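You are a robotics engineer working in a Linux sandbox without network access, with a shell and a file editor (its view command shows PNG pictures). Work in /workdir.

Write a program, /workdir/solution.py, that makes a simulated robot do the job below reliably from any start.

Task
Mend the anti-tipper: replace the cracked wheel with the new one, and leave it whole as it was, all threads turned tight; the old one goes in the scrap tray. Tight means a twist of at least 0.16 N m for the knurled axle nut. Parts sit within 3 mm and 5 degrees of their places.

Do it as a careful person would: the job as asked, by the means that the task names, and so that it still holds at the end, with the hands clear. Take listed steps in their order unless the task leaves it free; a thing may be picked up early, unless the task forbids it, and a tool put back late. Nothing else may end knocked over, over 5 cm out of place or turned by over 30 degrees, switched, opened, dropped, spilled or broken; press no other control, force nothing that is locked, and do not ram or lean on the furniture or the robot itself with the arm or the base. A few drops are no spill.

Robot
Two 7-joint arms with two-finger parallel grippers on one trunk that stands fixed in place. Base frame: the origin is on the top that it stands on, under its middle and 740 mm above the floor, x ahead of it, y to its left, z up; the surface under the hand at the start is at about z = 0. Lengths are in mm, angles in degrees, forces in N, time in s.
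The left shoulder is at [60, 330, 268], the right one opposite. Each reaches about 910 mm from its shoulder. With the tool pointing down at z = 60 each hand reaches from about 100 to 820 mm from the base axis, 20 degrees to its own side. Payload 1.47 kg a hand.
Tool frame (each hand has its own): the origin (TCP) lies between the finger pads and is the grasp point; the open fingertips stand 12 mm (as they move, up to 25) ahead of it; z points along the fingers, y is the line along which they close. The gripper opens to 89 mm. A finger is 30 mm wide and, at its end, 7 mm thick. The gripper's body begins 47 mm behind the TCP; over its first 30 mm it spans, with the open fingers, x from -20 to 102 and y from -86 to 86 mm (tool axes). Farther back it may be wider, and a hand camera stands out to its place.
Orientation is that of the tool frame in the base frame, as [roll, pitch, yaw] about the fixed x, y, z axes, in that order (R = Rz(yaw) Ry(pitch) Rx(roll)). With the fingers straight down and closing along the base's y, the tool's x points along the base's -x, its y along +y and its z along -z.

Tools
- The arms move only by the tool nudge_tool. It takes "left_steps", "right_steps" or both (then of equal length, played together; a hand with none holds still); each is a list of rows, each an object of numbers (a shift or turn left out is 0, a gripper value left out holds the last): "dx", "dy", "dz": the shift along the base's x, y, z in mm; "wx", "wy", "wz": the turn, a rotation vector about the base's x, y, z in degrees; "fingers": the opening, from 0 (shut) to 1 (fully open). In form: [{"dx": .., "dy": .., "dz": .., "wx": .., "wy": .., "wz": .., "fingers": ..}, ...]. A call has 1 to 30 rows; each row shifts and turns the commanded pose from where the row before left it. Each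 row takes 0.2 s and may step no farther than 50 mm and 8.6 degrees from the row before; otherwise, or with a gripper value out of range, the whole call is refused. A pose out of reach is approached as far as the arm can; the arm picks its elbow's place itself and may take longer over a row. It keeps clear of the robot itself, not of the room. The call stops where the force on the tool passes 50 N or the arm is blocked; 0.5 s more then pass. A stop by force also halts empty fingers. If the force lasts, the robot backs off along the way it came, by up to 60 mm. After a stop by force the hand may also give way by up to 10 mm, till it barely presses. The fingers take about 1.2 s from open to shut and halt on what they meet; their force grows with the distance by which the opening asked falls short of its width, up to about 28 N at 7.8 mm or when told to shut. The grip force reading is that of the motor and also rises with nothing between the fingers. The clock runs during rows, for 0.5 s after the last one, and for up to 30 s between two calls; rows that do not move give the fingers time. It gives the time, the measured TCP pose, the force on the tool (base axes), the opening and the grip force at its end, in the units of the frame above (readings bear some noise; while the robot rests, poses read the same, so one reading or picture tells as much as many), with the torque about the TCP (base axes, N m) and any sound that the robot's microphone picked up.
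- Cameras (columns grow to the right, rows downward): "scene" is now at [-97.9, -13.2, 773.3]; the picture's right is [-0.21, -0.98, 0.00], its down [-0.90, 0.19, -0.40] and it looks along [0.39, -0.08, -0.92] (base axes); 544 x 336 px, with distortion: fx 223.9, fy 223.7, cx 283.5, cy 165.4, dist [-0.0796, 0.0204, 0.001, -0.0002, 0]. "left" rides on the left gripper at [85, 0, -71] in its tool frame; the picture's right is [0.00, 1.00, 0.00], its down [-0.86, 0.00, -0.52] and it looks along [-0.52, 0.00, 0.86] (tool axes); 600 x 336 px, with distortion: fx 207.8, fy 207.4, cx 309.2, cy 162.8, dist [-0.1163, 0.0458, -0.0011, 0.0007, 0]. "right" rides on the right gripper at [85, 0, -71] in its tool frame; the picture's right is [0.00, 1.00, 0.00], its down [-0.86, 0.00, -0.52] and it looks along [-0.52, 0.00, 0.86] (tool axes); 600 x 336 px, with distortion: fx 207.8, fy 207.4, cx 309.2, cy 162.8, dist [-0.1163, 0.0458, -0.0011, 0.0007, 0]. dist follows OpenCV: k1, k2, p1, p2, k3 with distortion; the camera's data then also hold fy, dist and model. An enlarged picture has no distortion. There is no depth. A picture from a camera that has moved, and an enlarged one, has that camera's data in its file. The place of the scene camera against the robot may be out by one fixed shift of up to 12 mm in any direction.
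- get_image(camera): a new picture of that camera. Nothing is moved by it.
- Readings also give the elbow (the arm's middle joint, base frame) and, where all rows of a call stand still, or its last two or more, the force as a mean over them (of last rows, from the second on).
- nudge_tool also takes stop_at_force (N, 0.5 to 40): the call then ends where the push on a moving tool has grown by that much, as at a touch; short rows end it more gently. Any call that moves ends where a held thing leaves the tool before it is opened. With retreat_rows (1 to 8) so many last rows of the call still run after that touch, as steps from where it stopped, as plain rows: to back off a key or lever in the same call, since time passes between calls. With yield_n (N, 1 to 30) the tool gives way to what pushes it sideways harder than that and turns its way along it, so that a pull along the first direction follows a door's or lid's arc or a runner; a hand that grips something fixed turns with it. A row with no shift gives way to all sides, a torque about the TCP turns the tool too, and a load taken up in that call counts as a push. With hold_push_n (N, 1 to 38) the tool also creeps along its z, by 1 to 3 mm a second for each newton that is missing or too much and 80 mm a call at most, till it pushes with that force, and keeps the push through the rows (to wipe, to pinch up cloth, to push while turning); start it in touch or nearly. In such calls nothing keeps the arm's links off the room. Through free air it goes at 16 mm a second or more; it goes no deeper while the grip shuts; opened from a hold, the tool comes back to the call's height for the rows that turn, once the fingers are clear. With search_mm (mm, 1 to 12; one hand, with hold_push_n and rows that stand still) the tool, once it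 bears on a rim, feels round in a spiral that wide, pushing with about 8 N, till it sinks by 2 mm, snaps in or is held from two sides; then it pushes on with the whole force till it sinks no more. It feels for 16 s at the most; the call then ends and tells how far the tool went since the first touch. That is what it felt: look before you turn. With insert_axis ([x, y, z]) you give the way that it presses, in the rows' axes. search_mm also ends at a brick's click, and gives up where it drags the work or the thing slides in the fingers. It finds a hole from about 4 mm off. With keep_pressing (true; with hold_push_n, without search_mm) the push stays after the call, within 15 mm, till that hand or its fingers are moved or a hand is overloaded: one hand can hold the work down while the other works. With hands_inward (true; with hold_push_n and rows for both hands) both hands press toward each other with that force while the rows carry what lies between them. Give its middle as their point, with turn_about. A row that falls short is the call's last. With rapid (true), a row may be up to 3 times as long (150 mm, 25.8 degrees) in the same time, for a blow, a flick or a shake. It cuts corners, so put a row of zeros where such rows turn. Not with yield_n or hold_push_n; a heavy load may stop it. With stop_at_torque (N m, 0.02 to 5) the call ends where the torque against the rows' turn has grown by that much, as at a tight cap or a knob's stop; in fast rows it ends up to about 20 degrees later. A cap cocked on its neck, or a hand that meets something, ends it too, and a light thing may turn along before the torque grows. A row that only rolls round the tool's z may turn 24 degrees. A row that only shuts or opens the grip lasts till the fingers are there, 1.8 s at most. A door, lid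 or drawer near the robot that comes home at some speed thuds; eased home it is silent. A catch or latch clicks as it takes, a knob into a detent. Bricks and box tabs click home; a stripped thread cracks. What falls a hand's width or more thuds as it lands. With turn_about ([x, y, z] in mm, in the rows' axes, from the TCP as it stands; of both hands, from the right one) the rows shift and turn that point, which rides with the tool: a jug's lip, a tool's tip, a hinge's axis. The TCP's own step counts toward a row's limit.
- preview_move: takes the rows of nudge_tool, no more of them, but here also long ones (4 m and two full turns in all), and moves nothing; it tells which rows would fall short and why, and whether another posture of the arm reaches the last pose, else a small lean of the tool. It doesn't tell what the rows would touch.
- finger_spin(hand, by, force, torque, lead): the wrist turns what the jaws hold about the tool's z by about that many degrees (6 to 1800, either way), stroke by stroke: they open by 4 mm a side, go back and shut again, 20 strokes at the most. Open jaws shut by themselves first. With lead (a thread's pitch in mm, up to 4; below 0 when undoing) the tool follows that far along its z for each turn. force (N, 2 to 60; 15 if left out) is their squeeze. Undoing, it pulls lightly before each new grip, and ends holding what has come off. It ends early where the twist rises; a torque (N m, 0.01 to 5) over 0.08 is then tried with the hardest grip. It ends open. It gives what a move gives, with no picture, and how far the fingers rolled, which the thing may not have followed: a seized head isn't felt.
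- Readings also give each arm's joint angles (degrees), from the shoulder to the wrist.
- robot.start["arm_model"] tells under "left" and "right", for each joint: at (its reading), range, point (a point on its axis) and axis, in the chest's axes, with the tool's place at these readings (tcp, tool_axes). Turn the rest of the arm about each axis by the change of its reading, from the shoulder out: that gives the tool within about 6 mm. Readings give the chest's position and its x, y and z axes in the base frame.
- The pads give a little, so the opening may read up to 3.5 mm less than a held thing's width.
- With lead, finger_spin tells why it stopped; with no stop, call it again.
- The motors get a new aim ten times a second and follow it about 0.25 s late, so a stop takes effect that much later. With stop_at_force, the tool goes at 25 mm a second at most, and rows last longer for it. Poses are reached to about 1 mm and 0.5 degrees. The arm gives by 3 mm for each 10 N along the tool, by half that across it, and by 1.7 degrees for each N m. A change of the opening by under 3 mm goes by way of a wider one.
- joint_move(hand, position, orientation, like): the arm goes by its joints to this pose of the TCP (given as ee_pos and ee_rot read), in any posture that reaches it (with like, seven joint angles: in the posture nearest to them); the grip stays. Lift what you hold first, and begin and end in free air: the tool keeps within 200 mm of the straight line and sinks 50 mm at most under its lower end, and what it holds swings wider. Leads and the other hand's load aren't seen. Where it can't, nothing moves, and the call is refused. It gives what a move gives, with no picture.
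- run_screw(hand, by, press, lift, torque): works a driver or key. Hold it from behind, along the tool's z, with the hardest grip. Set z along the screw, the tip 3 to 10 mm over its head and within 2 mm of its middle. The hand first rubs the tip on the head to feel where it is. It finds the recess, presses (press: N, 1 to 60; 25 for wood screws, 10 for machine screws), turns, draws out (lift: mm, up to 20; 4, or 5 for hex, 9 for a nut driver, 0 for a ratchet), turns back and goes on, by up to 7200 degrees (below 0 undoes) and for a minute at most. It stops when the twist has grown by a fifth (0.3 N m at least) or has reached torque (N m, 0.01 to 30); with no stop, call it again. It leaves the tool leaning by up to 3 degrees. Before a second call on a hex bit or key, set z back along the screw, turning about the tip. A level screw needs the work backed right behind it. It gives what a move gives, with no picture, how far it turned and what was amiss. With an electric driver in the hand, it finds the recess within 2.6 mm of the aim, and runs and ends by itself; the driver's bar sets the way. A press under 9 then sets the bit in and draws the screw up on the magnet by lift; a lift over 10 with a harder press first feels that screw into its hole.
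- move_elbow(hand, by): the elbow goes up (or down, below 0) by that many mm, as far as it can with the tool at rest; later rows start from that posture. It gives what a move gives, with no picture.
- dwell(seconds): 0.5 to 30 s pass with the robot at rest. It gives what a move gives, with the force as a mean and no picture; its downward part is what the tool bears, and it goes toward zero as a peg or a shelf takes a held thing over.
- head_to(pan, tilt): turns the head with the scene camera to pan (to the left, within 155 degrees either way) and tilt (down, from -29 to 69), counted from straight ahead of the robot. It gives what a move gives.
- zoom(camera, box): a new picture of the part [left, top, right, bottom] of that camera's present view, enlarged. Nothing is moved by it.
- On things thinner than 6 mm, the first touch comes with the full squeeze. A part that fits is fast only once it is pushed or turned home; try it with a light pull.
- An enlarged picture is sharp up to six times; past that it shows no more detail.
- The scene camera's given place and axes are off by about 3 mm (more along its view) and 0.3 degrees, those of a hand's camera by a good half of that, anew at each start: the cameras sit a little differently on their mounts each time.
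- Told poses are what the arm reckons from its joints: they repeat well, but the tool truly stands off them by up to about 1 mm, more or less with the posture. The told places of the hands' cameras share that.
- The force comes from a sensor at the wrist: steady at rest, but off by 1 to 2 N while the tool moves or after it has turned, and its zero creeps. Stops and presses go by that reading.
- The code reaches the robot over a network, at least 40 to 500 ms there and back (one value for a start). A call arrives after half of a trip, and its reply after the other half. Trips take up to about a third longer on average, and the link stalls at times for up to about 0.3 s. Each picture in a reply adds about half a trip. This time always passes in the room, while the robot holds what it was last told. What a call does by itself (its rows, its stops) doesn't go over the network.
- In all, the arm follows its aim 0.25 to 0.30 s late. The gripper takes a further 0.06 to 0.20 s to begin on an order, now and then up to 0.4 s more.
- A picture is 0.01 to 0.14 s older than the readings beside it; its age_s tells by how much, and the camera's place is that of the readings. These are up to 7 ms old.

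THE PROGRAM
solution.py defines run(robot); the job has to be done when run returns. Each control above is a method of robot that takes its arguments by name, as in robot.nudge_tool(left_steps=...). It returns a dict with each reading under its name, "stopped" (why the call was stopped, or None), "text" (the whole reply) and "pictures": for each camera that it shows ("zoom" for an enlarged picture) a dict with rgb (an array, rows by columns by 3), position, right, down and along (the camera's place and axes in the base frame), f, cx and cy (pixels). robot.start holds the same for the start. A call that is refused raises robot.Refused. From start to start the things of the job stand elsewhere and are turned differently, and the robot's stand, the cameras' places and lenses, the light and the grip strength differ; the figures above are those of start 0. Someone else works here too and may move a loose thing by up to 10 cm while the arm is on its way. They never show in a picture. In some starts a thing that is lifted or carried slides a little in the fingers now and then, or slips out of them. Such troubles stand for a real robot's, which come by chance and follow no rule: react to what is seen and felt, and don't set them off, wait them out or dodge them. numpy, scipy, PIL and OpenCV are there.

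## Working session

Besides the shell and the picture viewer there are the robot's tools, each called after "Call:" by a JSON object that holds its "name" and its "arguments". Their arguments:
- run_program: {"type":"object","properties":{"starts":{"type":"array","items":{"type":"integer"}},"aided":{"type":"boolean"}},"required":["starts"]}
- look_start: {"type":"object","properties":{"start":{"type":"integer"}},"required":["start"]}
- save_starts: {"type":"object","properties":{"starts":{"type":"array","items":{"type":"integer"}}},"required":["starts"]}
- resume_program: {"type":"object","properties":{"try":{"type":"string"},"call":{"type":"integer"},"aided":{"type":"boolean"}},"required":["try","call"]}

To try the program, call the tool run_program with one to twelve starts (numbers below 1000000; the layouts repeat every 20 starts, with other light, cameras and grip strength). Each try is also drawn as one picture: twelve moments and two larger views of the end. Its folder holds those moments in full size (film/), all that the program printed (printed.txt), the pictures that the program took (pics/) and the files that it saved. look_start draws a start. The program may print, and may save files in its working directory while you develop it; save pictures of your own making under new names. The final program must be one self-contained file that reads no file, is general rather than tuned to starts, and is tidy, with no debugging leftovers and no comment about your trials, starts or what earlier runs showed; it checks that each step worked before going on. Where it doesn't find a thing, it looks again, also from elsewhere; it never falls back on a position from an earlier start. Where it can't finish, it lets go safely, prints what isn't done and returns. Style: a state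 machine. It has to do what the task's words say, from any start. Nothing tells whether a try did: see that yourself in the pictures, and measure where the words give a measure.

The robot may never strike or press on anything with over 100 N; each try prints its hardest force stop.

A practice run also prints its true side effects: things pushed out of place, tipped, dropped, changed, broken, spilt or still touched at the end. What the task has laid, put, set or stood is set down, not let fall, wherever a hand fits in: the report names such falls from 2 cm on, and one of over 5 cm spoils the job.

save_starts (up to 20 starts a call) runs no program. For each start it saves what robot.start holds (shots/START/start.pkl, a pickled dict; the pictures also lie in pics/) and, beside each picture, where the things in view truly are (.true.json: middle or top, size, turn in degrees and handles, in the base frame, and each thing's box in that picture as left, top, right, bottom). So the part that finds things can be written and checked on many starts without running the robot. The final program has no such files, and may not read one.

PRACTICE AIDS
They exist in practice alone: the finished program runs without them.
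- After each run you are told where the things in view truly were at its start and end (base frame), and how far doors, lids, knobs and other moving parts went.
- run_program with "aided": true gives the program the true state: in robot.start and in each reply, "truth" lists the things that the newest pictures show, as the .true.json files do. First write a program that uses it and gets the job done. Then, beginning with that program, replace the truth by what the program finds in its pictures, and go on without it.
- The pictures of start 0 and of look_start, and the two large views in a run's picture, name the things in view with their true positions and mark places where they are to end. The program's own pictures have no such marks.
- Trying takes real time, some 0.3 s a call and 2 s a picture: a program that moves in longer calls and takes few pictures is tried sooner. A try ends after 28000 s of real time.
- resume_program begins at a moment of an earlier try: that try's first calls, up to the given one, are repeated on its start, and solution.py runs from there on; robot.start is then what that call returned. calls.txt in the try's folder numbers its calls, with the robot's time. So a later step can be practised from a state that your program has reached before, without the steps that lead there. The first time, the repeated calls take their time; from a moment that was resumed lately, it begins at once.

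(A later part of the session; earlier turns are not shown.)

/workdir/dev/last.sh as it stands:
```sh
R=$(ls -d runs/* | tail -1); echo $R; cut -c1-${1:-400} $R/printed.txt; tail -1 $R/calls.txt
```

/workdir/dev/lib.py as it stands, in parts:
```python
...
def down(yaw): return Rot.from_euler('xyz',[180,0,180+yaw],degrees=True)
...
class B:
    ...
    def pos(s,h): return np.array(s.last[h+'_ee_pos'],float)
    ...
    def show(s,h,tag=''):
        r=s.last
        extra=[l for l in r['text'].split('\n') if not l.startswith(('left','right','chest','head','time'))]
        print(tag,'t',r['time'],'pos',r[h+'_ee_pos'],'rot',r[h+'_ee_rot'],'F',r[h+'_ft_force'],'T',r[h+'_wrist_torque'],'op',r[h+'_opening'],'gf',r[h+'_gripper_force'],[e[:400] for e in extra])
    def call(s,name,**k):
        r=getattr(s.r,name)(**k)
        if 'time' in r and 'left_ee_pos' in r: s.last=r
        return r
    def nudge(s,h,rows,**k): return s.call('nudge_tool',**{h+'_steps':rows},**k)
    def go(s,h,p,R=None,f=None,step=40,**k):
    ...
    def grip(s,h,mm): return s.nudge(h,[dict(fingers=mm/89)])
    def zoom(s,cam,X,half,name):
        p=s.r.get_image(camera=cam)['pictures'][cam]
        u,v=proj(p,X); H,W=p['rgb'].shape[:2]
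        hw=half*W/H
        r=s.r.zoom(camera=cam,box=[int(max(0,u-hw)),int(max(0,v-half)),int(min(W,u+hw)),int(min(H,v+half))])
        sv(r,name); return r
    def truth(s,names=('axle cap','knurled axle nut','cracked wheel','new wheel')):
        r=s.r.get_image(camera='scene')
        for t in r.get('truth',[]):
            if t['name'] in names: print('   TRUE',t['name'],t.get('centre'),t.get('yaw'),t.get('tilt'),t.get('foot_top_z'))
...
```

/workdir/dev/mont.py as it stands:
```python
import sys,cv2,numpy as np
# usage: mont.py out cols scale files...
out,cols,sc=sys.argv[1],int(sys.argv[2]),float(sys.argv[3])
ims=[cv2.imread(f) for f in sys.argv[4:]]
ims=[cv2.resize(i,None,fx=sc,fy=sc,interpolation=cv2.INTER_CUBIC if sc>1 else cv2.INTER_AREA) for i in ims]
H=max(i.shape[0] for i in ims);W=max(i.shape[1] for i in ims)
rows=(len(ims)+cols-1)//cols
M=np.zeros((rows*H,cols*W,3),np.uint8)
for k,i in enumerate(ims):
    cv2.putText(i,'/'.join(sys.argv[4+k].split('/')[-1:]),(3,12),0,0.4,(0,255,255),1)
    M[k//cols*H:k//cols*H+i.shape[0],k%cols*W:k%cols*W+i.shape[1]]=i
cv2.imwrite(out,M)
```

```bash
cd /workdir; bash dev/last.sh 300; R=$(ls -d runs/* | tail -1); python3 dev/mont.py pics/v.png 3 1 $R/[a-d]*.png
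```

```text
runs/009_start0
 t 338.1 pos [250.4, -101.2, 119.5] rot [-179.8, 0.0, -179.9] F [-0.2, -0.2, -0.4] T [0.01, -0.02, 0.0] op 57.7 gf 27.1 []
lower t 339.9 pos [250.5, -100.4, 110.0] rot [-179.8, 0.0, -179.9] F [-0.1, 0.3, -0.8] T [-0.04, -0.01, 0.0] op 57.7 gf 26.4 []
lower t 341.8 pos [250.5, -100.7, 99.5] rot [-179.8, 0.0, -179.9] F [0.4, -0.1, -0.6] T [0.03, 0.06, 0.0] op 57.7 gf 27.2 []
lower t 343.6 pos [250.5, -100.8, 89.8] rot [-179.8, 0.0, -179.9] F [-0.4, 0.0, -0.3] T [-0.01, -0.05, 0.0] op 57.7 gf 27.8 []
lower t 345.4 pos [250.3, -100.4, 79.8] rot [-179.8, 0.0, -179.9] F [-0.1, 0.2, -0.7] T [0.04, 0.02, 0.0] op 57.7 gf 27.0 []
lower t 347.2 pos [250.3, -100.2, 70.6] rot [-179.9, 0.0, -179.9] F [-0.2, 2.7, 1.0] T [-0.01, 0.01, 0.0] op 57.7 gf 27.3 []
lower t 348.6 pos [250.5, -100.1, 68.5] rot [-179.8, 0.0, -179.9] F [0.4, 0.2, 0.8] T [-0.01, 0.03, 0.02] op 57.7 gf 27.2 ["stopped in row 3 (right hand): the force on the tool changed by as much as was asked; the commanded pose now lies on the row's line, as far along as the tool got"]
   TRUE new wheel [250.0, -100.0, 55.0] 130.0 1 [44.0, 67.0]
 t 351.2 pos [250.5, -100.1, 68.5] rot [-179.8, 0.0, -179.9] F [0.0, -0.1, 0.1] T [0.02, 0.01, 0.01] op 74.9 gf 0.0 []
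 t 352.6 pos [249.9, -100.6, 150.1] rot [179.7, 0.1, 179.7] F [-0.1, -0.1, 0.2] T [0.02, -0.02, 0.0] op 44.7 gf 0.1 []
   TRUE new wheel [250.0, -100.0, 55.0] 130.0 0 [44.0, 66.0]
 t 357.4 pos [168.9, -99.2, 26.7] rot [-180.0, 0.0, -180.0] F [0.0, -0.4, 0.3] T [0.05, 0.0, -0.01] op 44.7 gf 0.0 []
 t 359.0 pos [168.9, -99.7, 27.2] rot [-179.9, 0.1, -180.0] F [0.2, -0.1, 0.0] T [0.01, 0.04, 0.0] op 26.8 gf 27.7 []
 t 362.8 pos [249.4, -100.0, 124.9] rot [-179.9, 0.1, -179.9] F [-0.8, -0.1, -0.4] T [0.02, -0.13, -0.01] op 26.8 gf 27.9 []
   TRUE knurled axle nut [250.0, -100.0, 105.0] -90.0 0 [98.0, 112.0]
lower t 365.9 pos [249.6, -99.3, 119.3] rot [-179.9, 0.1, -179.9] F [0.3, -0.1, -0.6] T [0.0, 0.06, -0.01] op 26.8 gf 27.9 []
lower t 368.1 pos [249.7, -99.4, 115.2] rot [-179.9, 0.1, -179.9] F [-0.1, -0.2, -0.7] T [-0.01, 0.0, 0.0] op 26.8 gf 27.6 ["stopped in row 6 (right hand): the force on the tool changed by as much as was asked; the commanded pose now lies on the row's line, as far along as the tool got"]
   TRUE knurled axle nut [250.0, -99.0, 96.0] -90.0 0 [89.0, 103.0]
spin t 392.9 pos [251.0, -99.4, 113.3] rot [-179.9, -0.3, 49.4] F [-0.1, -1.5, 0.4] T [0.22, 0.0, 0.1] op 7.3 gf 27.9 ['fingers rolled: 310.0', 'strokes: 2', 'stopped: the grip shut on nothing']
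   TRUE knurled axle nut [250.0, -100.0, 81.0] -41.0 0 [74.0, 88.0]
155 393.9 s zoom
```

View /workdir/pics/v.png

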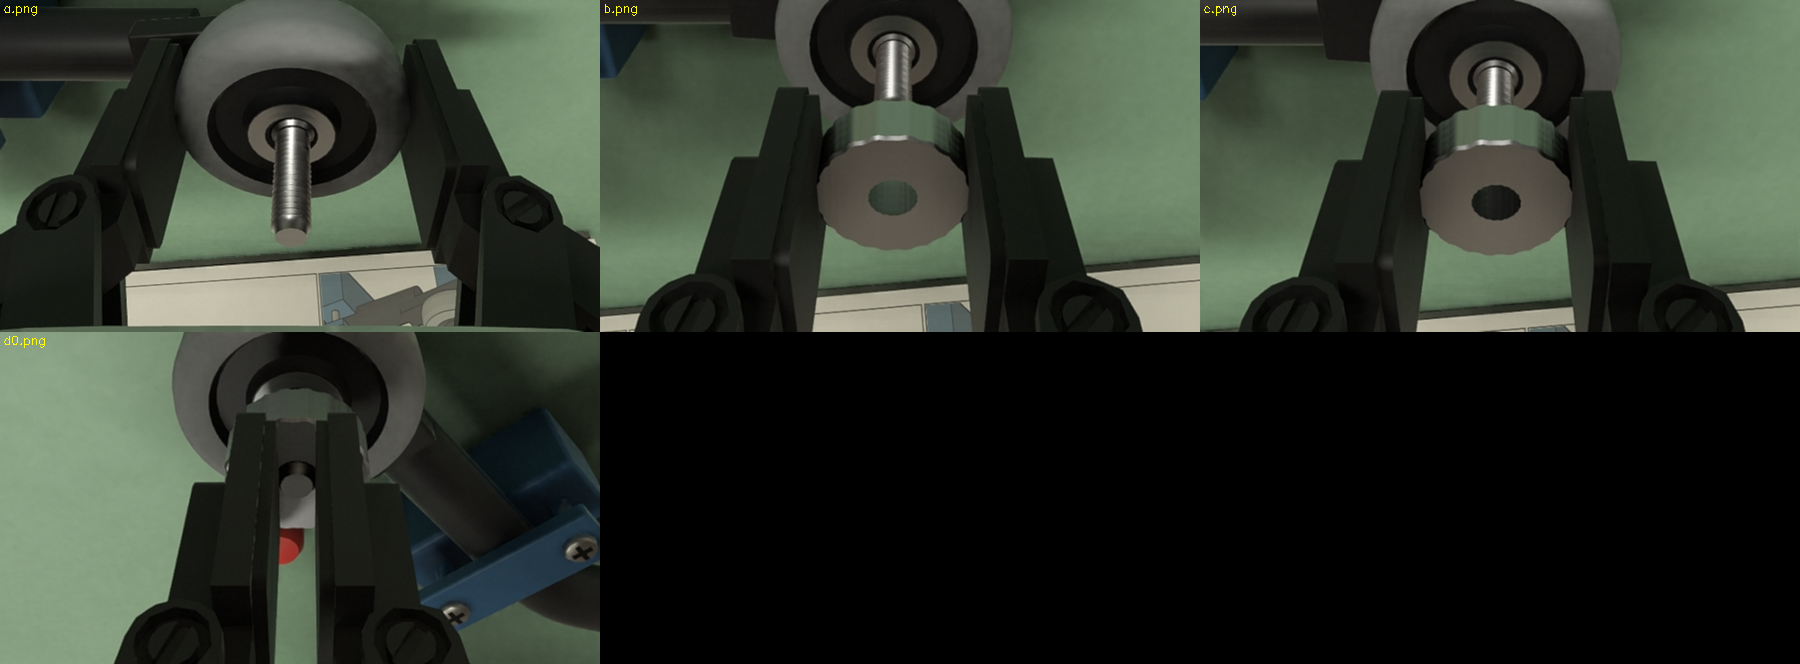

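```bash
cd /workdir; cat > dev/e7.py <<'E'
def run(robot):
    b=B(robot); h='right'; D=down(0)
    b.call('dwell',seconds=0.5)
    b.grip(h,42); b.show(h)
    print(b.last['text'])
    b.go(h,[250,-100,113],down(-60))
    b.go(h,[250,-100,101],D); b.show(h)
    for i in range(5):
        b.call('finger_spin',hand=h,by=720,force=30,lead=1.25,torque=0.25); b.show(h,'spin')
        b.truth(['knurled axle nut'])
        b.zoom(h,[250,-100,90],50,'d%d.png'%i)
        if 'stopped' in b.last['text']: break
    b.go(h,[250,-100,94.5],D); b.show(h)
    b.grip(h,0); b.show(h)
    for i in range(10):
        b.nudge(h,[dict(wz=-1)]); b.show(h,'twist')
        if abs(b.last[h+'_wrist_torque'][2])>0.3: break
    b.grip(h,42); b.show(h)
    b.truth(['knurled axle nut'])
    b.go(h,[250,-100,140],D); b.show(h)
    b.go(h,[180,-170,140],D)
    b.go(h,[180,-170,28],D); b.show(h)
    b.grip(h,0); b.show(h)
    b.go(h,[180,-170,140],D)
    b.go(h,[250,-100,140],D)
    b.go(h,[250,-100,125],D); b.show(h)
    b.truth(['axle cap'])
    for i in range(16):
        b.nudge(h,[dict(dz=-1)]*(3 if i<3 else 1)); b.show(h,'lower')
        if b.last[h+'_ft_force'][2]>20: break
    b.truth(['axle cap'])
    b.zoom(h,[250,-100,90],50,'e.png')
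    b.grip(h,42); b.show(h)
    b.go(h,[250,-100,160],D); b.show(h)
    b.truth()
E
cat dev/lib.py dev/e7.py > solution.py
```

```text
(no output)
```

Call:
{"name": "resume_program", "arguments": {"try": "runs/009_start0", "call": 155, "aided": true}}

```text
start 0: the program ran to its end; ended at 619 s after 64 calls; force stops 0; side effects: none; picture: runs/010_start0/film.png
truly, at the start (base frame, mm): new wheel middle [271.0, -8.0, 11.0], turned 129.0 degrees; knurled axle nut middle [250.0, -100.0, 74.0], turned -90.0 degrees; axle cap middle [250.0, -100.0, 89.0], turned -90.0 degrees; cracked wheel middle [250.0, -100.0, 55.0], turned -90.0 degrees; scrap tray top [233.0, 183.0, 4.0], turned -69.0 degrees; wheel leaflet middle [518.0, -142.0, 133.0], turned -82.0 degrees; angle bracket middle [435.0, 220.0, 30.0], turned -65.0 degrees; safety goggles middle [540.0, 230.0, 37.0], turned -96.0 degrees; masking tape middle [540.0, -440.0, 13.0], turned -90.0 degrees; scrap tray middle [233.0, 183.0, 15.0], turned -69.0 degrees; marker pen middle [435.0, -490.0, 9.0], turned -82.0 degrees; tape measure middle [670.0, -430.0, 33.0], turned -70.0 degrees; sanding block middle [430.0, 370.0, 15.0], turned -78.0 degrees; box of wood screws middle [665.0, 220.0, 26.0], turned -85.0 degrees
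truly, at the end (base frame, mm): new wheel middle [250.0, -100.0, 55.0], turned 130.0 degrees; knurled axle nut middle [250.0, -100.0, 74.0], turned -31.0 degrees; axle cap middle [180.0, -170.0, 8.0], turned -90.0 degrees; cracked wheel middle [232.0, 182.0, 15.0], turned -179.0 degrees; scrap tray top [233.0, 183.0, 4.0], turned -69.0 degrees; wheel leaflet middle [518.0, -142.0, 133.0], turned -82.0 degrees; scrap tray middle [233.0, 183.0, 15.0], turned -69.0 degrees; sanding block middle [430.0, 370.0, 15.0], turned -78.0 degrees; angle bracket middle [435.0, 220.0, 30.0], turned -65.0 degrees; glue bottle middle [530.0, 400.0, 88.0], turned -80.0 degrees; safety goggles middle [540.0, 230.0, 37.0], turned -96.0 degrees; marker pen middle [435.0, -490.0, 9.0], turned -82.0 degrees
.2, -113.5, 137.4] rot [179.9, 0.3, -179.9] F [0.2, 0.1, -0.1] T [0.01, 0.03, 0.01] op 0.0 gf 22.7 []
lower t 600.4 pos [236.2, -113.5, 133.9] rot [179.9, 0.3, -179.9] F [0.2, 0.0, 0.2] T [0.02, 0.03, 0.0] op 0.0 gf 22.9 []
lower t 601.8 pos [236.2, -113.3, 130.6] rot [179.9, 0.3, -179.9] F [0.3, 0.1, 0.1] T [-0.01, 0.05, 0.02] op 0.0 gf 23.4 []
lower t 602.9 pos [236.1, -113.0, 129.7] rot [179.9, 0.3, -179.9] F [0.4, 0.0, 0.2] T [0.02, 0.05, 0.01] op 0.0 gf 22.4 []
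lower t 603.9 pos [236.0, -113.2, 128.6] rot [179.9, 0.3, -179.9] F [0.3, -0.2, 0.4] T [0.04, 0.05, 0.03] op 0.0 gf 22.7 []
lower t 604.9 pos [236.3, -113.2, 127.6] rot [179.9, 0.3, -179.9] F [0.3, -0.2, 0.3] T [0.04, 0.04, 0.01] op 0.0 gf 22.5 []
lower t 605.9 pos [236.3, -113.2, 126.6] rot [179.8, 0.3, -179.9] F [0.1, -0.1, 0.2] T [0.03, 0.02, 0.02] op 0.0 gf 22.7 []
lower t 606.9 pos [236.3, -113.3, 126.7] rot [179.8, 0.3, -179.9] F [0.4, -0.1, 0.1] T [0.04, 0.07, 0.02] op 0.0 gf 21.7 []
lower t 608.0 pos [236.4, -113.4, 125.4] rot [179.9, 0.3, -179.9] F [0.3, 0.2, 0.2] T [-0.02, 0.04, 0.01] op 0.0 gf 22.5 []
lower t 609.0 pos [236.4, -113.4, 124.5] rot [179.9, 0.3, -179.9] F [0.4, -0.1, 0.1] T [0.04, 0.06, 0.02] op 0.0 gf 22.5 []
lower t 610.0 pos [236.2, -113.4, 123.5] rot [179.9, 0.3, -179.9] F [0.3, -0.4, 0.4] T [0.08, 0.05, 0.01] op 0.0 gf 22.6 []
lower t 611.0 pos [236.4, -113.6, 122.5] rot [179.9, 0.3, -179.9] F [0.0, 0.0, 0.3] T [0.02, 0.0, 0.02] op 0.0 gf 22.5 []
lower t 612.0 pos [236.3, -113.7, 121.1] rot [179.9, 0.3, -179.9] F [0.3, -0.1, 0.1] T [0.03, 0.03, 0.02] op 0.0 gf 22.9 []
lower t 613.0 pos [236.6, -113.6, 120.4] rot [179.9, 0.3, -179.9] F [0.3, 0.0, 0.3] T [0.01, 0.05, 0.01] op 0.0 gf 22.3 []
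lower t 614.0 pos [236.3, -113.6, 119.1] rot [179.9, 0.3, -179.9] F [0.4, 0.0, 0.1] T [0.02, 0.06, 0.01] op 0.0 gf 22.8 []
lower t 615.0 pos [236.3, -113.5, 118.1] rot [179.9, 0.3, -179.9] F [0.3, 0.0, 0.2] T [0.01, 0.04, 0.0] op 0.0 gf 22.7 []
   TRUE axle cap [180.0, -170.0, 8.0] -90.0 0 [0.0, 16.0]
 t 617.8 pos [236.4, -113.5, 118.1] rot [179.9, 0.3, -179.9] F [0.2, 0.1, 0.4] T [-0.02, 0.03, 0.01] op 42.1 gf 0.1 []
 t 618.8 pos [240.8, -110.3, 129.7] rot [179.8, 0.3, -179.9] F [0.3, -0.1, 0.2] T [0.03, 0.03, 0.01] op 42.1 gf 0.0 []
   TRUE new wheel [250.0, -100.0, 55.0] 130.0 0 [44.0, 66.0]
   TRUE knurled axle nut [250.0, -100.0, 74.0] -31.0 0 [67.0, 81.0]
   TRUE axle cap [180.0, -170.0, 8.0] -90.0 0 [0.0, 16.0]
   TRUE cracked wheel [232.0, 182.0, 15.0] -179.0 0 [4.0, 26.0]
```

```bash
cd /workdir; bash dev/last.sh 400 | grep -v '^left_\|^right_'; R=$(ls -d runs/* | tail -1); python3 dev/mont.py pics/v.png 3 1 $R/[d-e]*.png
```

```text
runs/010_start0
 t 396.5 pos [250.8, -99.7, 113.2] rot [-180.0, -0.2, 49.9] F [0.1, -2.0, 0.3] T [0.29, 0.04, 0.11] op 42.1 gf 0.1 []
time: 396.5
right joints allow a turn about the tool's z of: [220.0, -220.0]
chest position: [0.1, -0.1, 268.0]
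chest axes: [[1.0, 0.0, 0.0], [0.0, 1.0, 0.0], [0.0, 0.0, 1.0]]
head pan, tilt: [-11.9, 66.6]
 t 401.6 pos [250.2, -99.7, 100.6] rot [179.9, 0.1, -180.0] F [0.1, -0.1, -0.2] T [0.03, 0.01, 0.0] op 42.1 gf 0.0 []
spin t 445.3 pos [250.0, -100.1, 97.2] rot [-180.0, -0.4, -0.4] F [0.2, -2.2, 0.5] T [0.32, 0.07, 0.12] op 41.6 gf 0.1 ['fingers rolled: 720.0', 'strokes: 5']
   TRUE knurled axle nut [250.0, -100.0, 79.0] -39.0 0 [72.0, 86.0]
spin t 500.0 pos [250.1, -100.3, 94.7] rot [179.9, -1.2, -0.8] F [0.3, -2.2, 0.3] T [0.33, 0.09, 0.14] op 41.1 gf 0.0 ['fingers rolled: 720.0', 'strokes: 6']
   TRUE knurled axle nut [250.0, -100.0, 76.0] -35.0 0 [69.0, 83.0]
spin t 554.4 pos [250.3, -99.9, 91.5] rot [179.6, -1.8, -0.4] F [0.5, -2.2, 0.8] T [0.32, 0.13, 0.13] op 41.1 gf 0.2 ['fingers rolled: 720.0', 'strokes: 6']
   TRUE knurled axle nut [250.0, -100.0, 74.0] -30.0 0 [67.0, 81.0]
spin t 568.5 pos [250.6, -100.0, 91.4] rot [179.8, -1.7, -5.5] F [0.4, -2.1, 0.8] T [0.3, 0.1, 0.14] op 41.1 gf 0.0 ['fingers rolled: 1.0', 'strokes: 2', 'stopped: the twist at the wrist rose to the torque asked for']
   TRUE knurled axle nut [250.0, -100.0, 74.0] -36.0 0 [67.0, 81.0]
 t 574.9 pos [250.4, -100.6, 93.1] rot [-180.0, 0.2, -179.1] F [0.1, 0.0, 0.2] T [0.02, 0.02, 0.01] op 41.1 gf 0.1 []
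 t 576.5 pos [250.5, -100.2, 93.4] rot [179.9, 0.0, -179.0] F [0.4, 0.1, 0.0] T [0.04, 0.04, -0.01] op 27.6 gf 28.0 []
twist t 577.5 pos [250.5, -100.2, 93.4] rot [179.9, 0.0, -179.0] F [0.7, 0.2, 0.1] T [-0.02, 0.07, 0.0] op 27.6 gf 27.7 []
twist t 578.5 pos [250.5, -100.2, 93.4] rot [179.9, 0.0, -179.1] F [0.5, 0.4, 0.1] T [-0.02, 0.05, -0.04] op 27.6 gf 27.6 []
twist t 579.5 pos [250.5, -100.2, 93.4] rot [179.9, 0.0, -179.1] F [0.5, 0.5, 0.0] T [-0.02, 0.08, -0.06] op 27.6 gf 27.9 []
twist t 580.5 pos [250.5, -100.2, 93.4] rot [179.9, 0.0, -179.2] F [0.6, 0.2, 0.0] T [0.01, 0.08, -0.02] op 27.6 gf 27.8 []
twist t 581.5 pos [250.5, -100.2, 93.4] rot [179.9, 0.0, -179.2] F [0.5, -0.1, 0.0] T [0.02, 0.08, -0.03] op 27.6 gf 28.3 []
twist t 582.5 pos [250.5, -100.2, 93.4] rot [179.9, 0.0, -179.2] F [0.3, -0.1, 0.2] T [0.0, 0.02, -0.05] op 27.6 gf 28.3 []
twist t 583.5 pos [250.5, -100.1, 93.4] rot [179.9, 0.0, -179.3] F [0.2, 0.0, 0.0] T [0.0, 0.05, -0.02] op 27.6 gf 27.7 []
twist t 584.5 pos [250.5, -100.1, 93.4] rot [179.9, 0.0, -179.4] F [0.0, 0.3, 0.2] T [-0.03, -0.01, -0.05] op 27.6 gf 27.6 []
twist t 585.5 pos [250.5, -100.2, 93.4] rot [180.0, 0.0, -179.4] F [0.4, 0.0, 0.4] T [0.0, 0.08, -0.08] op 27.6 gf 28.2 []
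twist t 586.5 pos [250.5, -100.2, 93.4] rot [180.0, 0.0, -179.4] F [0.3, 0.2, 0.1] T [-0.03, 0.04, -0.1] op 27.6 gf 28.2 []
 t 588.0 pos [250.5, -100.1, 93.3] rot [180.0, 0.0, -179.4] F [0.2, -0.1, 0.2] T [0.04, 0.03, 0.01] op 41.6 gf 0.1 []
   TRUE knurled axle nut [250.0, -100.0, 74.0] -36.0 0 [67.0, 81.0]
 t 589.4 pos [250.5, -100.3, 95.5] rot [180.0, 0.0, -179.4] F [0.4, -0.2, -0.2] T [0.05, 0.06, 0.01] op 41.6 gf 0.0 []
 t 591.8 pos [179.8, -169.9, 127.3] rot [-179.9, -0.1, -179.9] F [0.0, 0.0, -0.1] T [0.02, 0.0, 0.0] op 41.6 gf 0.0 []
 t 593.6 pos [179.8, -169.7, 127.3] rot [-179.9, -0.1, -179.9] F [0.0, 0.2, -0.2] T [-0.01, 0.0, 0.0] op 0.0 gf 22.6 []
 t 597.3 pos [235.9, -113.8, 139.7] rot [179.8, 0.3, -179.9] F [0.1, -0.1, -0.1] T [0.03, 0.02, 0.0] op 0.0 gf 22.7 []
   TRUE axle cap [180.0, -170.0, 8.0] -90.0 0 [0.0, 16.0]
lower t 599.0 pos [236.2, -113.5, 137.4] rot [179.9, 0.3, -179.9] F [0.2, 0.1, -0.1] T [0.01, 0.03, 0.01] op 0.0 gf 22.7 []
lower t 600.4 pos [236.2, -113.5, 133.9] rot [179.9, 0.3, -179.9] F [0.2, 0.0, 0.2] T [0.02, 0.03, 0.0] op 0.0 gf 22.9 []
lower t 601.8 pos [236.2, -113.3, 130.6] rot [179.9, 0.3, -179.9] F [0.3, 0.1, 0.1] T [-0.01, 0.05, 0.02] op 0.0 gf 23.4 []
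lower t 602.9 pos [236.1, -113.0, 129.7] rot [179.9, 0.3, -179.9] F [0.4, 0.0, 0.2] T [0.02, 0.05, 0.01] op 0.0 gf 22.4 []
lower t 603.9 pos [236.0, -113.2, 128.6] rot [179.9, 0.3, -179.9] F [0.3, -0.2, 0.4] T [0.04, 0.05, 0.03] op 0.0 gf 22.7 []
lower t 604.9 pos [236.3, -113.2, 127.6] rot [179.9, 0.3, -179.9] F [0.3, -0.2, 0.3] T [0.04, 0.04, 0.01] op 0.0 gf 22.5 []
lower t 605.9 pos [236.3, -113.2, 126.6] rot [179.8, 0.3, -179.9] F [0.1, -0.1, 0.2] T [0.03, 0.02, 0.02] op 0.0 gf 22.7 []
lower t 606.9 pos [236.3, -113.3, 126.7] rot [179.8, 0.3, -179.9] F [0.4, -0.1, 0.1] T [0.04, 0.07, 0.02] op 0.0 gf 21.7 []
lower t 608.0 pos [236.4, -113.4, 125.4] rot [179.9, 0.3, -179.9] F [0.3, 0.2, 0.2] T [-0.02, 0.04, 0.01] op 0.0 gf 22.5 []
lower t 609.0 pos [236.4, -113.4, 124.5] rot [179.9, 0.3, -179.9] F [0.4, -0.1, 0.1] T [0.04, 0.06, 0.02] op 0.0 gf 22.5 []
lower t 610.0 pos [236.2, -113.4, 123.5] rot [179.9, 0.3, -179.9] F [0.3, -0.4, 0.4] T [0.08, 0.05, 0.01] op 0.0 gf 22.6 []
lower t 611.0 pos [236.4, -113.6, 122.5] rot [179.9, 0.3, -179.9] F [0.0, 0.0, 0.3] T [0.02, 0.0, 0.02] op 0.0 gf 22.5 []
lower t 612.0 pos [236.3, -113.7, 121.1] rot [179.9, 0.3, -179.9] F [0.3, -0.1, 0.1] T [0.03, 0.03, 0.02] op 0.0 gf 22.9 []
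lower t 613.0 pos [236.6, -113.6, 120.4] rot [179.9, 0.3, -179.9] F [0.3, 0.0, 0.3] T [0.01, 0.05, 0.01] op 0.0 gf 22.3 []
lower t 614.0 pos [236.3, -113.6, 119.1] rot [179.9, 0.3, -179.9] F [0.4, 0.0, 0.1] T [0.02, 0.06, 0.01] op 0.0 gf 22.8 []
lower t 615.0 pos [236.3, -113.5, 118.1] rot [179.9, 0.3, -179.9] F [0.3, 0.0, 0.2] T [0.01, 0.04, 0.0] op 0.0 gf 22.7 []
   TRUE axle cap [180.0, -170.0, 8.0] -90.0 0 [0.0, 16.0]
 t 617.8 pos [236.4, -113.5, 118.1] rot [179.9, 0.3, -179.9] F [0.2, 0.1, 0.4] T [-0.02, 0.03, 0.01] op 42.1 gf 0.1 []
 t 618.8 pos [240.8, -110.3, 129.7] rot [179.8, 0.3, -179.9] F [0.3, -0.1, 0.2] T [0.03, 0.03, 0.01] op 42.1 gf 0.0 []
   TRUE new wheel [250.0, -100.0, 55.0] 130.0 0 [44.0, 66.0]
   TRUE knurled axle nut [250.0, -100.0, 74.0] -31.0 0 [67.0, 81.0]
   TRUE axle cap [180.0, -170.0, 8.0] -90.0 0 [0.0, 16.0]
   TRUE cracked wheel [232.0, 182.0, 15.0] -179.0 0 [4.0, 26.0]
219 619.0 s get_image
```

View /workdir/pics/v.png

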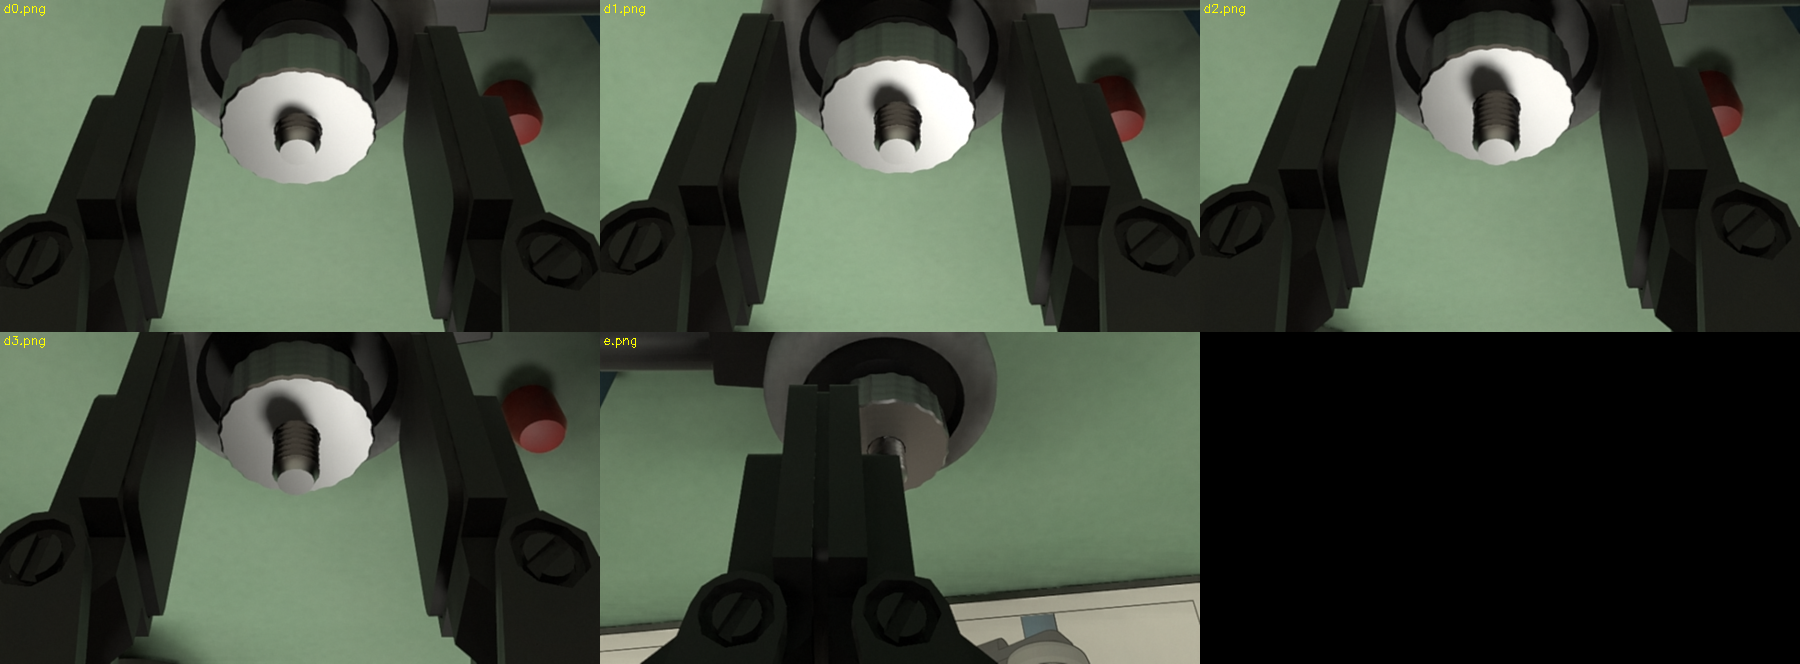

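```bash
cd /workdir; cat > dev/kin.py <<'E'
import numpy as np
from scipy.spatial.transform import Rotation as Rot
class Arm:
    def __init__(s,start,h):
        m=start['arm_model'][h]
        s.q0=np.array(m['at']); s.rng=np.array(m['range']); s.P=np.array(m['point'])+start['chest position']; s.A=np.array(m['axis']); s.A/=np.linalg.norm(s.A,axis=1)[:,None]
        s.tcp=np.array(m['tcp'])+start['chest position']; s.R=np.array(m['tool_axes']).T
    def fk(s,q):
        R=np.eye(3);t=np.zeros(3);P=[];A=[]
        for i in range(7):
            P.append(R@s.P[i]+t);A.append(R@s.A[i])
            r=Rot.from_rotvec(s.A[i]*np.radians(q[i]-s.q0[i])).as_matrix()
            t=R@(s.P[i]-r@s.P[i])+t; R=R@r
        return R@s.tcp+t,R@s.R,np.array(P),np.array(A)
    def ik(s,p,Rt,q,it=100):
        q=np.array(q,float)
        for _ in range(it):
            t,R,P,A=s.fk(q)
            e=np.r_[p-t,300*Rot.from_matrix(Rt@R.T).as_rotvec()]
            if np.linalg.norm(e)<0.05: break
            J=np.vstack([np.cross(A,t-P).T,300*A.T])
            dq=np.degrees(J.T@np.linalg.solve(J@J.T+25*np.eye(6),e))
            q=np.clip(q+dq*min(1,15/np.abs(dq).max()),s.rng[:,0],s.rng[:,1])
        return q,np.linalg.norm(e)
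E
python3 - <<'E'
import pickle,sys,numpy as np
sys.path.insert(0,'dev')
from kin import *
np.set_printoptions(precision=0,suppress=True,linewidth=200)
for s in range(20):
    d=pickle.load(open(f'shots/{s}/start.pkl','rb'))
    print(s,np.array(d['left_joint angles']),np.array(d['right_joint angles']),d['left_ee_rot'][2],d['right_ee_rot'][2],round(d['pictures']['scene']['f']),round(d['pictures']['left']['f']),round(d['pictures']['right']['f']),d['pictures']['scene']['rgb'].shape,d['pictures']['left']['rgb'].shape,d['pictures']['scene']['position'])
d=pickle.load(open(f'shots/0/start.pkl','rb'))
for h in ('left','right'):
    a=Arm(d,h); t,R,P,A=a.fk(np.zeros(7)); print(h,t,R.round(2),P,A.round(2),sep='\n')
E
```

```text
0 [  39.   -9.    1.  113.    0.   76. -139.] [  72.  -42.  -44.  132.  -28.   82. -139.] -179.7 180.0 224 208 208 (336, 544, 3) (336, 600, 3) [-98. -13. 773.]
1 [  48.    6.    2.   98.   -0.   76. -129.] [-52. -38.  26. 131.  15.  84. 147.] -180.0 -180.0 246 208 208 (336, 544, 3) (336, 600, 3) [-102.   -6.  769.]
2 [  41.  -13.   -3.  111.   -1.   82. -141.] [-54. -38.  36. 132.  22.  81. 152.] -179.9 180.0 259 208 208 (336, 544, 3) (336, 600, 3) [-94. -14. 777.]
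3 [  30.    7.   10.   95.   -1.   78. -141.] [-60. -27.  45. 124.  19.  76. 157.] 180.0 -179.9 238 208 208 (336, 544, 3) (336, 600, 3) [-97.  -8. 774.]
4 [  63.  -47.  -36.  129.  -25.   92. -144.] [  36.   -9.    4.  115.    1.   74. -140.] 180.0 -180.0 238 208 208 (336, 544, 3) (336, 600, 3) [-102.   19.  772.]
5 [  53.  -52.  -29.  127.  -23.  100. -150.] [  26.    8.   14.   92.   -2.   80. -140.] -180.0 -180.0 244 208 208 (336, 544, 3) (336, 600, 3) [-99.  23. 775.]
6 [  46.  -24.  -12.  122.   -5.   82. -144.] [  76.  -32.  -44.  121.  -22.   83. -140.] -179.9 180.0 266 208 208 (336, 544, 3) (336, 600, 3) [-97.   3. 773.]
7 [  29.    9.   12.   87.   -2.   84. -139.] [-66. -21.  38. 122.  13.  75. 147.] 180.0 180.0 304 208 208 (336, 544, 3) (336, 600, 3) [-92. -16. 778.]
8 [  44.  -25.  -11.  126.   -5.   78. -144.] [  78.  -27.  -46.  124.  -20.   77. -141.] 180.0 180.0 269 208 208 (336, 544, 3) (336, 600, 3) [-98.  19. 774.]
9 [  78.  -53.  -44.  130.  -34.   93. -134.] [  42.  -18.    5.  110.    2.   88. -134.] 180.0 -179.9 280 208 208 (336, 544, 3) (336, 600, 3) [-106.   21.  769.]
10 [  33.    9.    8.   94.   -1.   77. -139.] [-64. -23.  30. 124.  12.  77. 142.] -179.9 -179.8 240 208 208 (336, 544, 3) (336, 600, 3) [-103.    0.  769.]
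11 [  62.  -27.  -24.  123.  -11.   82. -139.] [  64.  -27.  -24.  115.  -11.   90. -138.] 179.5 -180.0 242 208 208 (336, 544, 3) (336, 600, 3) [-92.   4. 777.]
12 [  63.  -40.  -25.  127.  -16.   91. -137.] [  52.   -9.  -23.  118.   -4.   71. -149.] 179.9 -180.0 256 208 208 (336, 544, 3) (336, 600, 3) [-89.  18. 782.]
13 [  30.   11.   12.   82.   -2.   87. -138.] [-60. -29.  26. 116.  12.  91. 144.] 180.0 -179.9 245 208 208 (336, 544, 3) (336, 600, 3) [-96.  -6. 774.]
14 [  48.  -16.  -10.  109.   -3.   86. -141.] [  75.  -41.  -44.  128.  -28.   84. -138.] -179.9 -180.0 263 208 208 (336, 544, 3) (336, 600, 3) [-104.    1.  768.]
15 [  31.   10.   10.   86.   -2.   84. -139.] [-51. -37.  26. 128.  16.  86. 150.] 180.0 -180.0 286 208 208 (336, 544, 3) (336, 600, 3) [-104.   -4.  768.]
16 [  32.   -8.    9.  112.    1.   75. -140.] [-60. -17.  44. 120.  12.  73. 160.] 180.0 -180.0 267 208 208 (336, 544, 3) (336, 600, 3) [-102.    4.  770.]
17 [  40.  -17.    6.  108.    2.   88. -134.] [  72.  -48.  -42.  131.  -30.   89. -138.] -179.9 -180.0 232 208 208 (336, 544, 3) (336, 600, 3) [-99.   5. 771.]
18 [  47.  -14.   -8.  114.   -2.   80. -140.] [  62.  -29.  -24.  121.  -11.   86. -138.] -179.9 -179.9 296 208 208 (336, 544, 3) (336, 600, 3) [-96.  -8. 774.]
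19 [-62. -30.  35. 129.  17.  77. 146.] [  31.   10.   11.   83.   -2.   87. -139.] -179.8 180.0 260 208 208 (336, 544, 3) (336, 600, 3) [-95.  19. 777.]
left
[ -41.  330. 1150.]
[[-1.  0. -0.]
 [-0. -1.  0.]
 [-0.  0.  1.]]
[[  60.  330.  268.]
 [  60.  330.  268.]
 [  60.  330.  561.]
 [ 113.  330.  561.]
 [  35.  330.  904.]
 [  35.  330.  904.]
 [ -41.  330. 1000.]]
[[ 0.  0. -1.]
 [ 0.  1.  0.]
 [ 0. -0. -1.]
 [-0.  1. -0.]
 [ 0. -0. -1.]
 [-0.  1. -0.]
 [ 0. -0. -1.]]
right
[ -41. -330. 1150.]
[[-1. -0.  0.]
 [ 0. -1. -0.]
 [ 0. -0.  1.]]
[[  60. -330.  268.]
 [  60. -330.  268.]
 [  60. -330.  561.]
 [ 113. -330.  561.]
 [  35. -330.  904.]
 [  35. -330.  904.]
 [ -41. -330. 1000.]]
[[ 0.  0.  1.]
 [-0.  1.  0.]
 [-0.  0.  1.]
 [-0.  1. -0.]
 [ 0.  0.  1.]
 [-0.  1.  0.]
 [ 0. -0.  1.]]
```

```bash
cd /workdir; sed -n 38,47p runs/006_start0/calls.txt; cat > dev/e8.py <<'E'
def run(robot):
    b=B(robot); h='right'; D=down(0)
    b.call('dwell',seconds=0.5)
    def tq(tag):
        T=[];
        for i in range(3):
            b.call('dwell',seconds=0.5); T.append(b.last[h+'_wrist_torque'][2])
        print(tag,'yaw',b.last[h+'_ee_rot'][2],'Tz',T,'F',b.last[h+'_mean force'],'z',b.pos(h),'j7',b.last[h+'_joint angles'][6],b.last['stopped'],[l for l in b.last['text'].split('\n') if 'heard' in l])
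    def row(w,**k):
        r=b.nudge(h,[dict(wz=w)],**k); print('   row',w,r[h+'_wrist_torque'][2],r['stopped'],[l for l in r['text'].split('\n') if 'heard' in l])
    b.go(h,[250,-100,94],down(-40))
    tq('open')
    b.grip(h,0); tq('shut')
    for i in range(8):
        row(0.5); tq('undo')
    for i in range(8):
        row(3); tq('undo')
    b.truth(['knurled axle nut'])
    for i in range(30):
        row(-2); tq('tighten')
        if b.last[h+'_wrist_torque'][2]>0.7: break
    b.truth(['knurled axle nut'])
    b.grip(h,42); tq('open')
    b.truth(['knurled axle nut'])
E
cat dev/lib.py dev/e8.py > solution.py
```

```text
38 40.1 s get_image
39 40.5 s zoom
40 41.6 s nudge_tool
41 42.6 s nudge_tool
42 43.7 s nudge_tool
43 44.7 s nudge_tool
44 45.0 s get_image
45 45.3 s zoom
46 88.4 s finger_spin
47 88.7 s get_image
```

Call:
{"name": "resume_program", "arguments": {"try": "runs/006_start0", "call": 43, "aided": true}}

```text
start 0: the program ran to its end; ended at 284 s after 200 calls; force stops 0; side effects: none; picture: runs/011_start0/film.png
truly, at the start (base frame, mm): new wheel middle [271.0, -8.0, 11.0], turned 129.0 degrees; knurled axle nut middle [250.0, -100.0, 74.0], turned -90.0 degrees; axle cap middle [250.0, -100.0, 89.0], turned -90.0 degrees; cracked wheel middle [250.0, -100.0, 55.0], turned -90.0 degrees; scrap tray top [233.0, 183.0, 4.0], turned -69.0 degrees; wheel leaflet middle [518.0, -142.0, 133.0], turned -82.0 degrees; angle bracket middle [435.0, 220.0, 30.0], turned -65.0 degrees; safety goggles middle [540.0, 230.0, 37.0], turned -96.0 degrees; masking tape middle [540.0, -440.0, 13.0], turned -90.0 degrees; scrap tray middle [233.0, 183.0, 15.0], turned -69.0 degrees; marker pen middle [435.0, -490.0, 9.0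], turned -82.0 degrees; tape measure middle [670.0, -430.0, 33.0], turned -70.0 degrees; sanding block middle [430.0, 370.0, 15.0], turned -78.0 degrees; box of wood screws middle [665.0, 220.0, 26.0], turned -85.0 degrees
truly, at the end (base frame, mm): new wheel middle [271.0, -8.0, 11.0], turned 129.0 degrees; knurled axle nut middle [250.0, -100.0, 74.0], turned -90.0 degrees; axle cap middle [180.0, -170.0, 8.0], turned -90.0 degrees; cracked wheel middle [250.0, -100.0, 55.0], turned -90.0 degrees; scrap tray top [233.0, 183.0, 4.0], turned -69.0 degrees; wheel leaflet middle [518.0, -142.0, 133.0], turned -82.0 degrees; scrap tray middle [233.0, 183.0, 15.0], turned -69.0 degrees; sanding block middle [430.0, 370.0, 15.0], turned -78.0 degrees; angle bracket middle [435.0, 220.0, 30.0], turned -65.0 degrees; glue bottle middle [530.0, 400.0, 88.0], turned -80.0 degrees; safety goggles middle [540.0, 230.0, 37.0], turned -96.0 degrees; marker pen middle [435.0, -490.0, 9.0], turned -82.0 degrees
3.8] j7 -79.9 None []
   row -2 0.39 None []
tighten yaw 142.6 Tz [0.36, 0.29, 0.27] F [0.13, -0.4, -0.17] z [249.7 -99.7  93.8] j7 -77.9 None []
   row -2 0.36 None []
tighten yaw 140.6 Tz [0.31, 0.26, 0.21] F [0.18, -0.35, -0.25] z [249.6 -99.5  93.8] j7 -76.3 None []
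   row -2 0.31 None []
tighten yaw 138.4 Tz [0.28, 0.21, 0.17] F [0.15, -2.27, -0.01] z [249.7 -99.9  93.9] j7 -73.7 None []
   row -2 0.3 None []
tighten yaw 136.6 Tz [0.27, 0.24, 0.23] F [-1.01, -3.94, 1.11] z [249.5 -99.6  93.9] j7 -72.0 None []
   row -2 0.25 None []
tighten yaw 134.5 Tz [0.23, 0.19, 0.17] F [0.79, -0.83, 0.01] z [249.9 -99.8  93.8] j7 -70.9 None []
   row -2 0.24 None []
tighten yaw 132.3 Tz [0.23, 0.2, 0.15] F [-0.76, -1.43, -0.13] z [249.8 -99.8  93.7] j7 -68.6 None []
   row -2 0.22 None []
tighten yaw 130.4 Tz [0.19, 0.15, 0.1] F [-0.97, -1.52, -0.07] z [249.7 -99.7  93.7] j7 -66.7 None []
   row -2 0.19 None []
tighten yaw 128.2 Tz [0.14, 0.1, 0.05] F [-0.41, -1.65, -0.2] z [249.7 -99.6  93.7] j7 -64.4 None []
   row -2 0.17 None []
tighten yaw 126.2 Tz [0.16, 0.13, 0.09] F [-0.76, -0.85, 0.01] z [249.7 -99.6  93.7] j7 -63.3 None []
   row -2 0.09 None []
tighten yaw 124.0 Tz [0.07, 0.03, 0.01] F [0.68, -1.22, -0.09] z [249.8 -99.5  93.7] j7 -61.3 None []
   row -2 0.19 None []
tighten yaw 122.5 Tz [0.18, 0.16, 0.14] F [-0.56, -0.1, -0.22] z [249.7 -99.3  93.7] j7 -59.9 None []
   row -2 0.28 None []
tighten yaw 120.6 Tz [0.27, 0.25, 0.2] F [-0.33, -1.31, -0.03] z [249.7 -99.3  93.7] j7 -58.2 None []
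   row -2 0.37 None []
tighten yaw 118.6 Tz [0.34, 0.32, 0.2] F [0.63, -2.25, -0.09] z [249.9 -99.6  93.7] j7 -56.6 None []
   row -2 0.48 None []
tighten yaw 116.9 Tz [0.45, 0.4, 0.42] F [0.36, -0.91, -0.17] z [249.8 -99.3  93.7] j7 -55.1 None []
   row -2 0.44 None []
tighten yaw 114.7 Tz [0.39, 0.34, 0.33] F [-3.02, -0.73, 0.63] z [249.7 -99.3  93.6] j7 -52.4 None []
   row -2 0.38 None []
tighten yaw 112.6 Tz [0.34, 0.32, 0.27] F [0.63, -1.31, -0.05] z [249.9 -99.2  93.6] j7 -51.3 None []
   row -2 0.4 None []
tighten yaw 110.6 Tz [0.37, 0.31, 0.23] F [-0.8, -1.82, -0.05] z [249.8 -99.1  93.6] j7 -48.3 None []
   row -2 0.34 None []
tighten yaw 108.5 Tz [0.27, 0.23, 0.2] F [-0.75, -1.9, -0.21] z [249.8 -98.9  93.7] j7 -45.9 None []
   TRUE knurled axle nut [250.0, -100.0, 74.0] -90.0 0 [67.0, 81.0]
open yaw 108.1 Tz [0.07, 0.07, 0.07] F [-0.36, -1.53, -0.23] z [249.8 -99.2  94.1] j7 -46.0 None []
   TRUE knurled axle nut [250.0, -100.0, 74.0] -90.0 0 [67.0, 81.0]
```

```bash
cd /workdir; bash dev/last.sh 200 | head -60
```

```text
runs/011_start0
open yaw 140.3 Tz [0.03, 0.04, 0.04] F [-0.23, -0.73, 0.12] z [250.  -99.5  94.2] j7 -75.9 None []
shut yaw 140.3 Tz [0.03, 0.03, 0.03] F [-1.48, -2.58, 0.1] z [249.8 -99.8  94.2] j7 -75.9 None []
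   row 0.5 -0.14 None []
undo yaw 140.7 Tz [-0.11, -0.05, -0.02] F [0.05, -0.5, 0.23] z [249.8 -99.7  94.2] j7 -76.4 None []
   row 0.5 -0.05 None []
undo yaw 141.2 Tz [-0.03, -0.01, 0.02] F [0.39, -0.78, 0.23] z [249.9 -99.8  94.2] j7 -77.0 None []
   row 0.5 -0.04 None []
undo yaw 141.7 Tz [-0.04, -0.02, 0.06] F [0.16, -1.86, 0.37] z [249.7 -99.8  94.2] j7 -77.0 None []
   row 0.5 -0.06 None []
undo yaw 142.0 Tz [-0.08, -0.06, -0.04] F [-0.81, -3.84, 1.44] z [249.7 -99.7  94.2] j7 -77.2 None []
   row 0.5 -0.09 None []
undo yaw 142.5 Tz [-0.07, -0.02, 0.02] F [-0.74, -1.59, 0.07] z [249.6 -99.8  94.2] j7 -77.5 None []
   row 0.5 -0.03 None []
undo yaw 143.0 Tz [-0.03, -0.02, 0.04] F [-0.48, -1.65, 0.05] z [249.7 -99.9  94.2] j7 -78.4 None []
   row 0.5 0.01 None []
undo yaw 143.6 Tz [0.03, 0.06, 0.08] F [-1.03, -4.33, 0.91] z [249.6 -99.7  94.1] j7 -78.7 None []
   row 0.5 -0.06 None []
undo yaw 144.1 Tz [-0.06, -0.05, -0.01] F [-0.88, -1.24, 0.05] z [249.5 -99.7  94.1] j7 -79.0 None []
   row 3 -0.01 None []
undo yaw 147.2 Tz [-0.01, 0.0, 0.02] F [-0.75, -4.01, 1.43] z [ 250.1 -100.1   94.1] j7 -80.9 None []
   row 3 -0.2 None []
undo yaw 149.7 Tz [-0.18, -0.16, -0.13] F [-2.35, -3.24, 1.12] z [ 249.8 -100.    94.1] j7 -83.4 None []
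   row 3 -0.26 None []
undo yaw 152.9 Tz [-0.23, -0.23, -0.17] F [-2.0, -3.32, 1.34] z [249.6 -99.8  94. ] j7 -86.2 None []
   row 3 -0.27 None []
undo yaw 155.7 Tz [-0.2, -0.2, -0.18] F [-1.73, -4.03, 1.18] z [249.6 -99.8  94. ] j7 -88.8 None []
   row 3 -0.28 None []
undo yaw 158.6 Tz [-0.24, -0.23, -0.2] F [-1.27, -3.51, 1.04] z [249.6 -99.8  94. ] j7 -91.5 None []
   row 3 -0.22 None []
undo yaw 161.7 Tz [-0.2, -0.19, -0.2] F [-1.15, -3.19, 0.89] z [249.6 -99.9  94. ] j7 -94.5 None []
   row 3 -0.22 None []
undo yaw 164.5 Tz [-0.2, -0.21, -0.21] F [-1.14, -3.46, 1.07] z [249.6 -99.9  94. ] j7 -97.0 None []
   row 3 -0.17 None []
undo yaw 167.8 Tz [-0.18, -0.16, -0.16] F [-1.11, -3.52, 0.91] z [249.6 -99.9  94. ] j7 -100.1 None []
   TRUE knurled axle nut [250.0, -100.0, 74.0] -74.0 0 [67.0, 81.0]
   row -2 0.17 None []
tighten yaw 166.4 Tz [0.17, 0.14, 0.16] F [-0.35, -3.83, 0.67] z [ 249.7 -100.    94.1] j7 -98.9 None []
   row -2 0.21 None []
tighten yaw 164.5 Tz [0.19, 0.14, 0.15] F [-0.33, -4.09, 0.73] z [ 249.8 -100.    94. ] j7 -97.4 None []
   row -2 0.22 None []
tighten yaw 162.6 Tz [0.18, 0.18, 0.21] F [-0.6, -4.4, 0.81] z [ 249.7 -100.    94. ] j7 -95.2 None []
   row -2 0.25 None []
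tighten yaw 160.4 Tz [0.24, 0.21, 0.2] F [-0.31, -4.92, 0.94] z [ 249.8 -100.    93.9] j7 -93.3 None []
   row -2 0.27 None []
tighten yaw 158.7 Tz [0.26, 0.26, 0.24] F [-0.51, -4.55, 0.9] z [ 249.8 -100.    93.9] j7 -91.9 None []
   row -2 0.26 None []
tighten yaw 156.6 Tz [0.23, 0.22, 0.18] F [-0.72, -4.08, 1.17] z [ 249.9 -100.    93.9] j7 -90.1 None []
   row -2 0.3 None []
tighten yaw 154.6 Tz [0.23, 0.23, 0.23] F [-0.37, -4.28, 1.14] z [250.  -99.9  93.9] j7 -88.4 None []
   row -2 0.33 None []
tighten yaw 152.7 Tz [0.26, 0.25, 0.25] F [-0.71, -4.27, 1.04] z [250.  -99.9  93.9] j7 -86.8 None []
   row -2 0.26 None []
tighten yaw 150.6 Tz [0.24, 0.26, 0.18] F [-0.44, -4.3, 1.19] z [ 250.  -100.    93.9] j7 -85.1 None []
   row -2 0.26 None []
tighten yaw 148.6 Tz [0.29, 0.2, 0.21] F [-0.42, -4.34, 1.11] z [249.9 -99.9  93.9] j7 -83.0 None []
   row -2 0.42 None []
tighten yaw 146.9 Tz [0.38, 0.33, 0.29] F [-0.59, -4.23, 1.0] z [249.9 -99.9  93.8] j7 -81.7 None []
   row -2 0.44 None []
tighten yaw 145.0 Tz [0.38, 0.38, 0.32] F [-1.57, -4.57, 1.06] z [249.7 -99.8  93.8] j7 -79.9 None []
```

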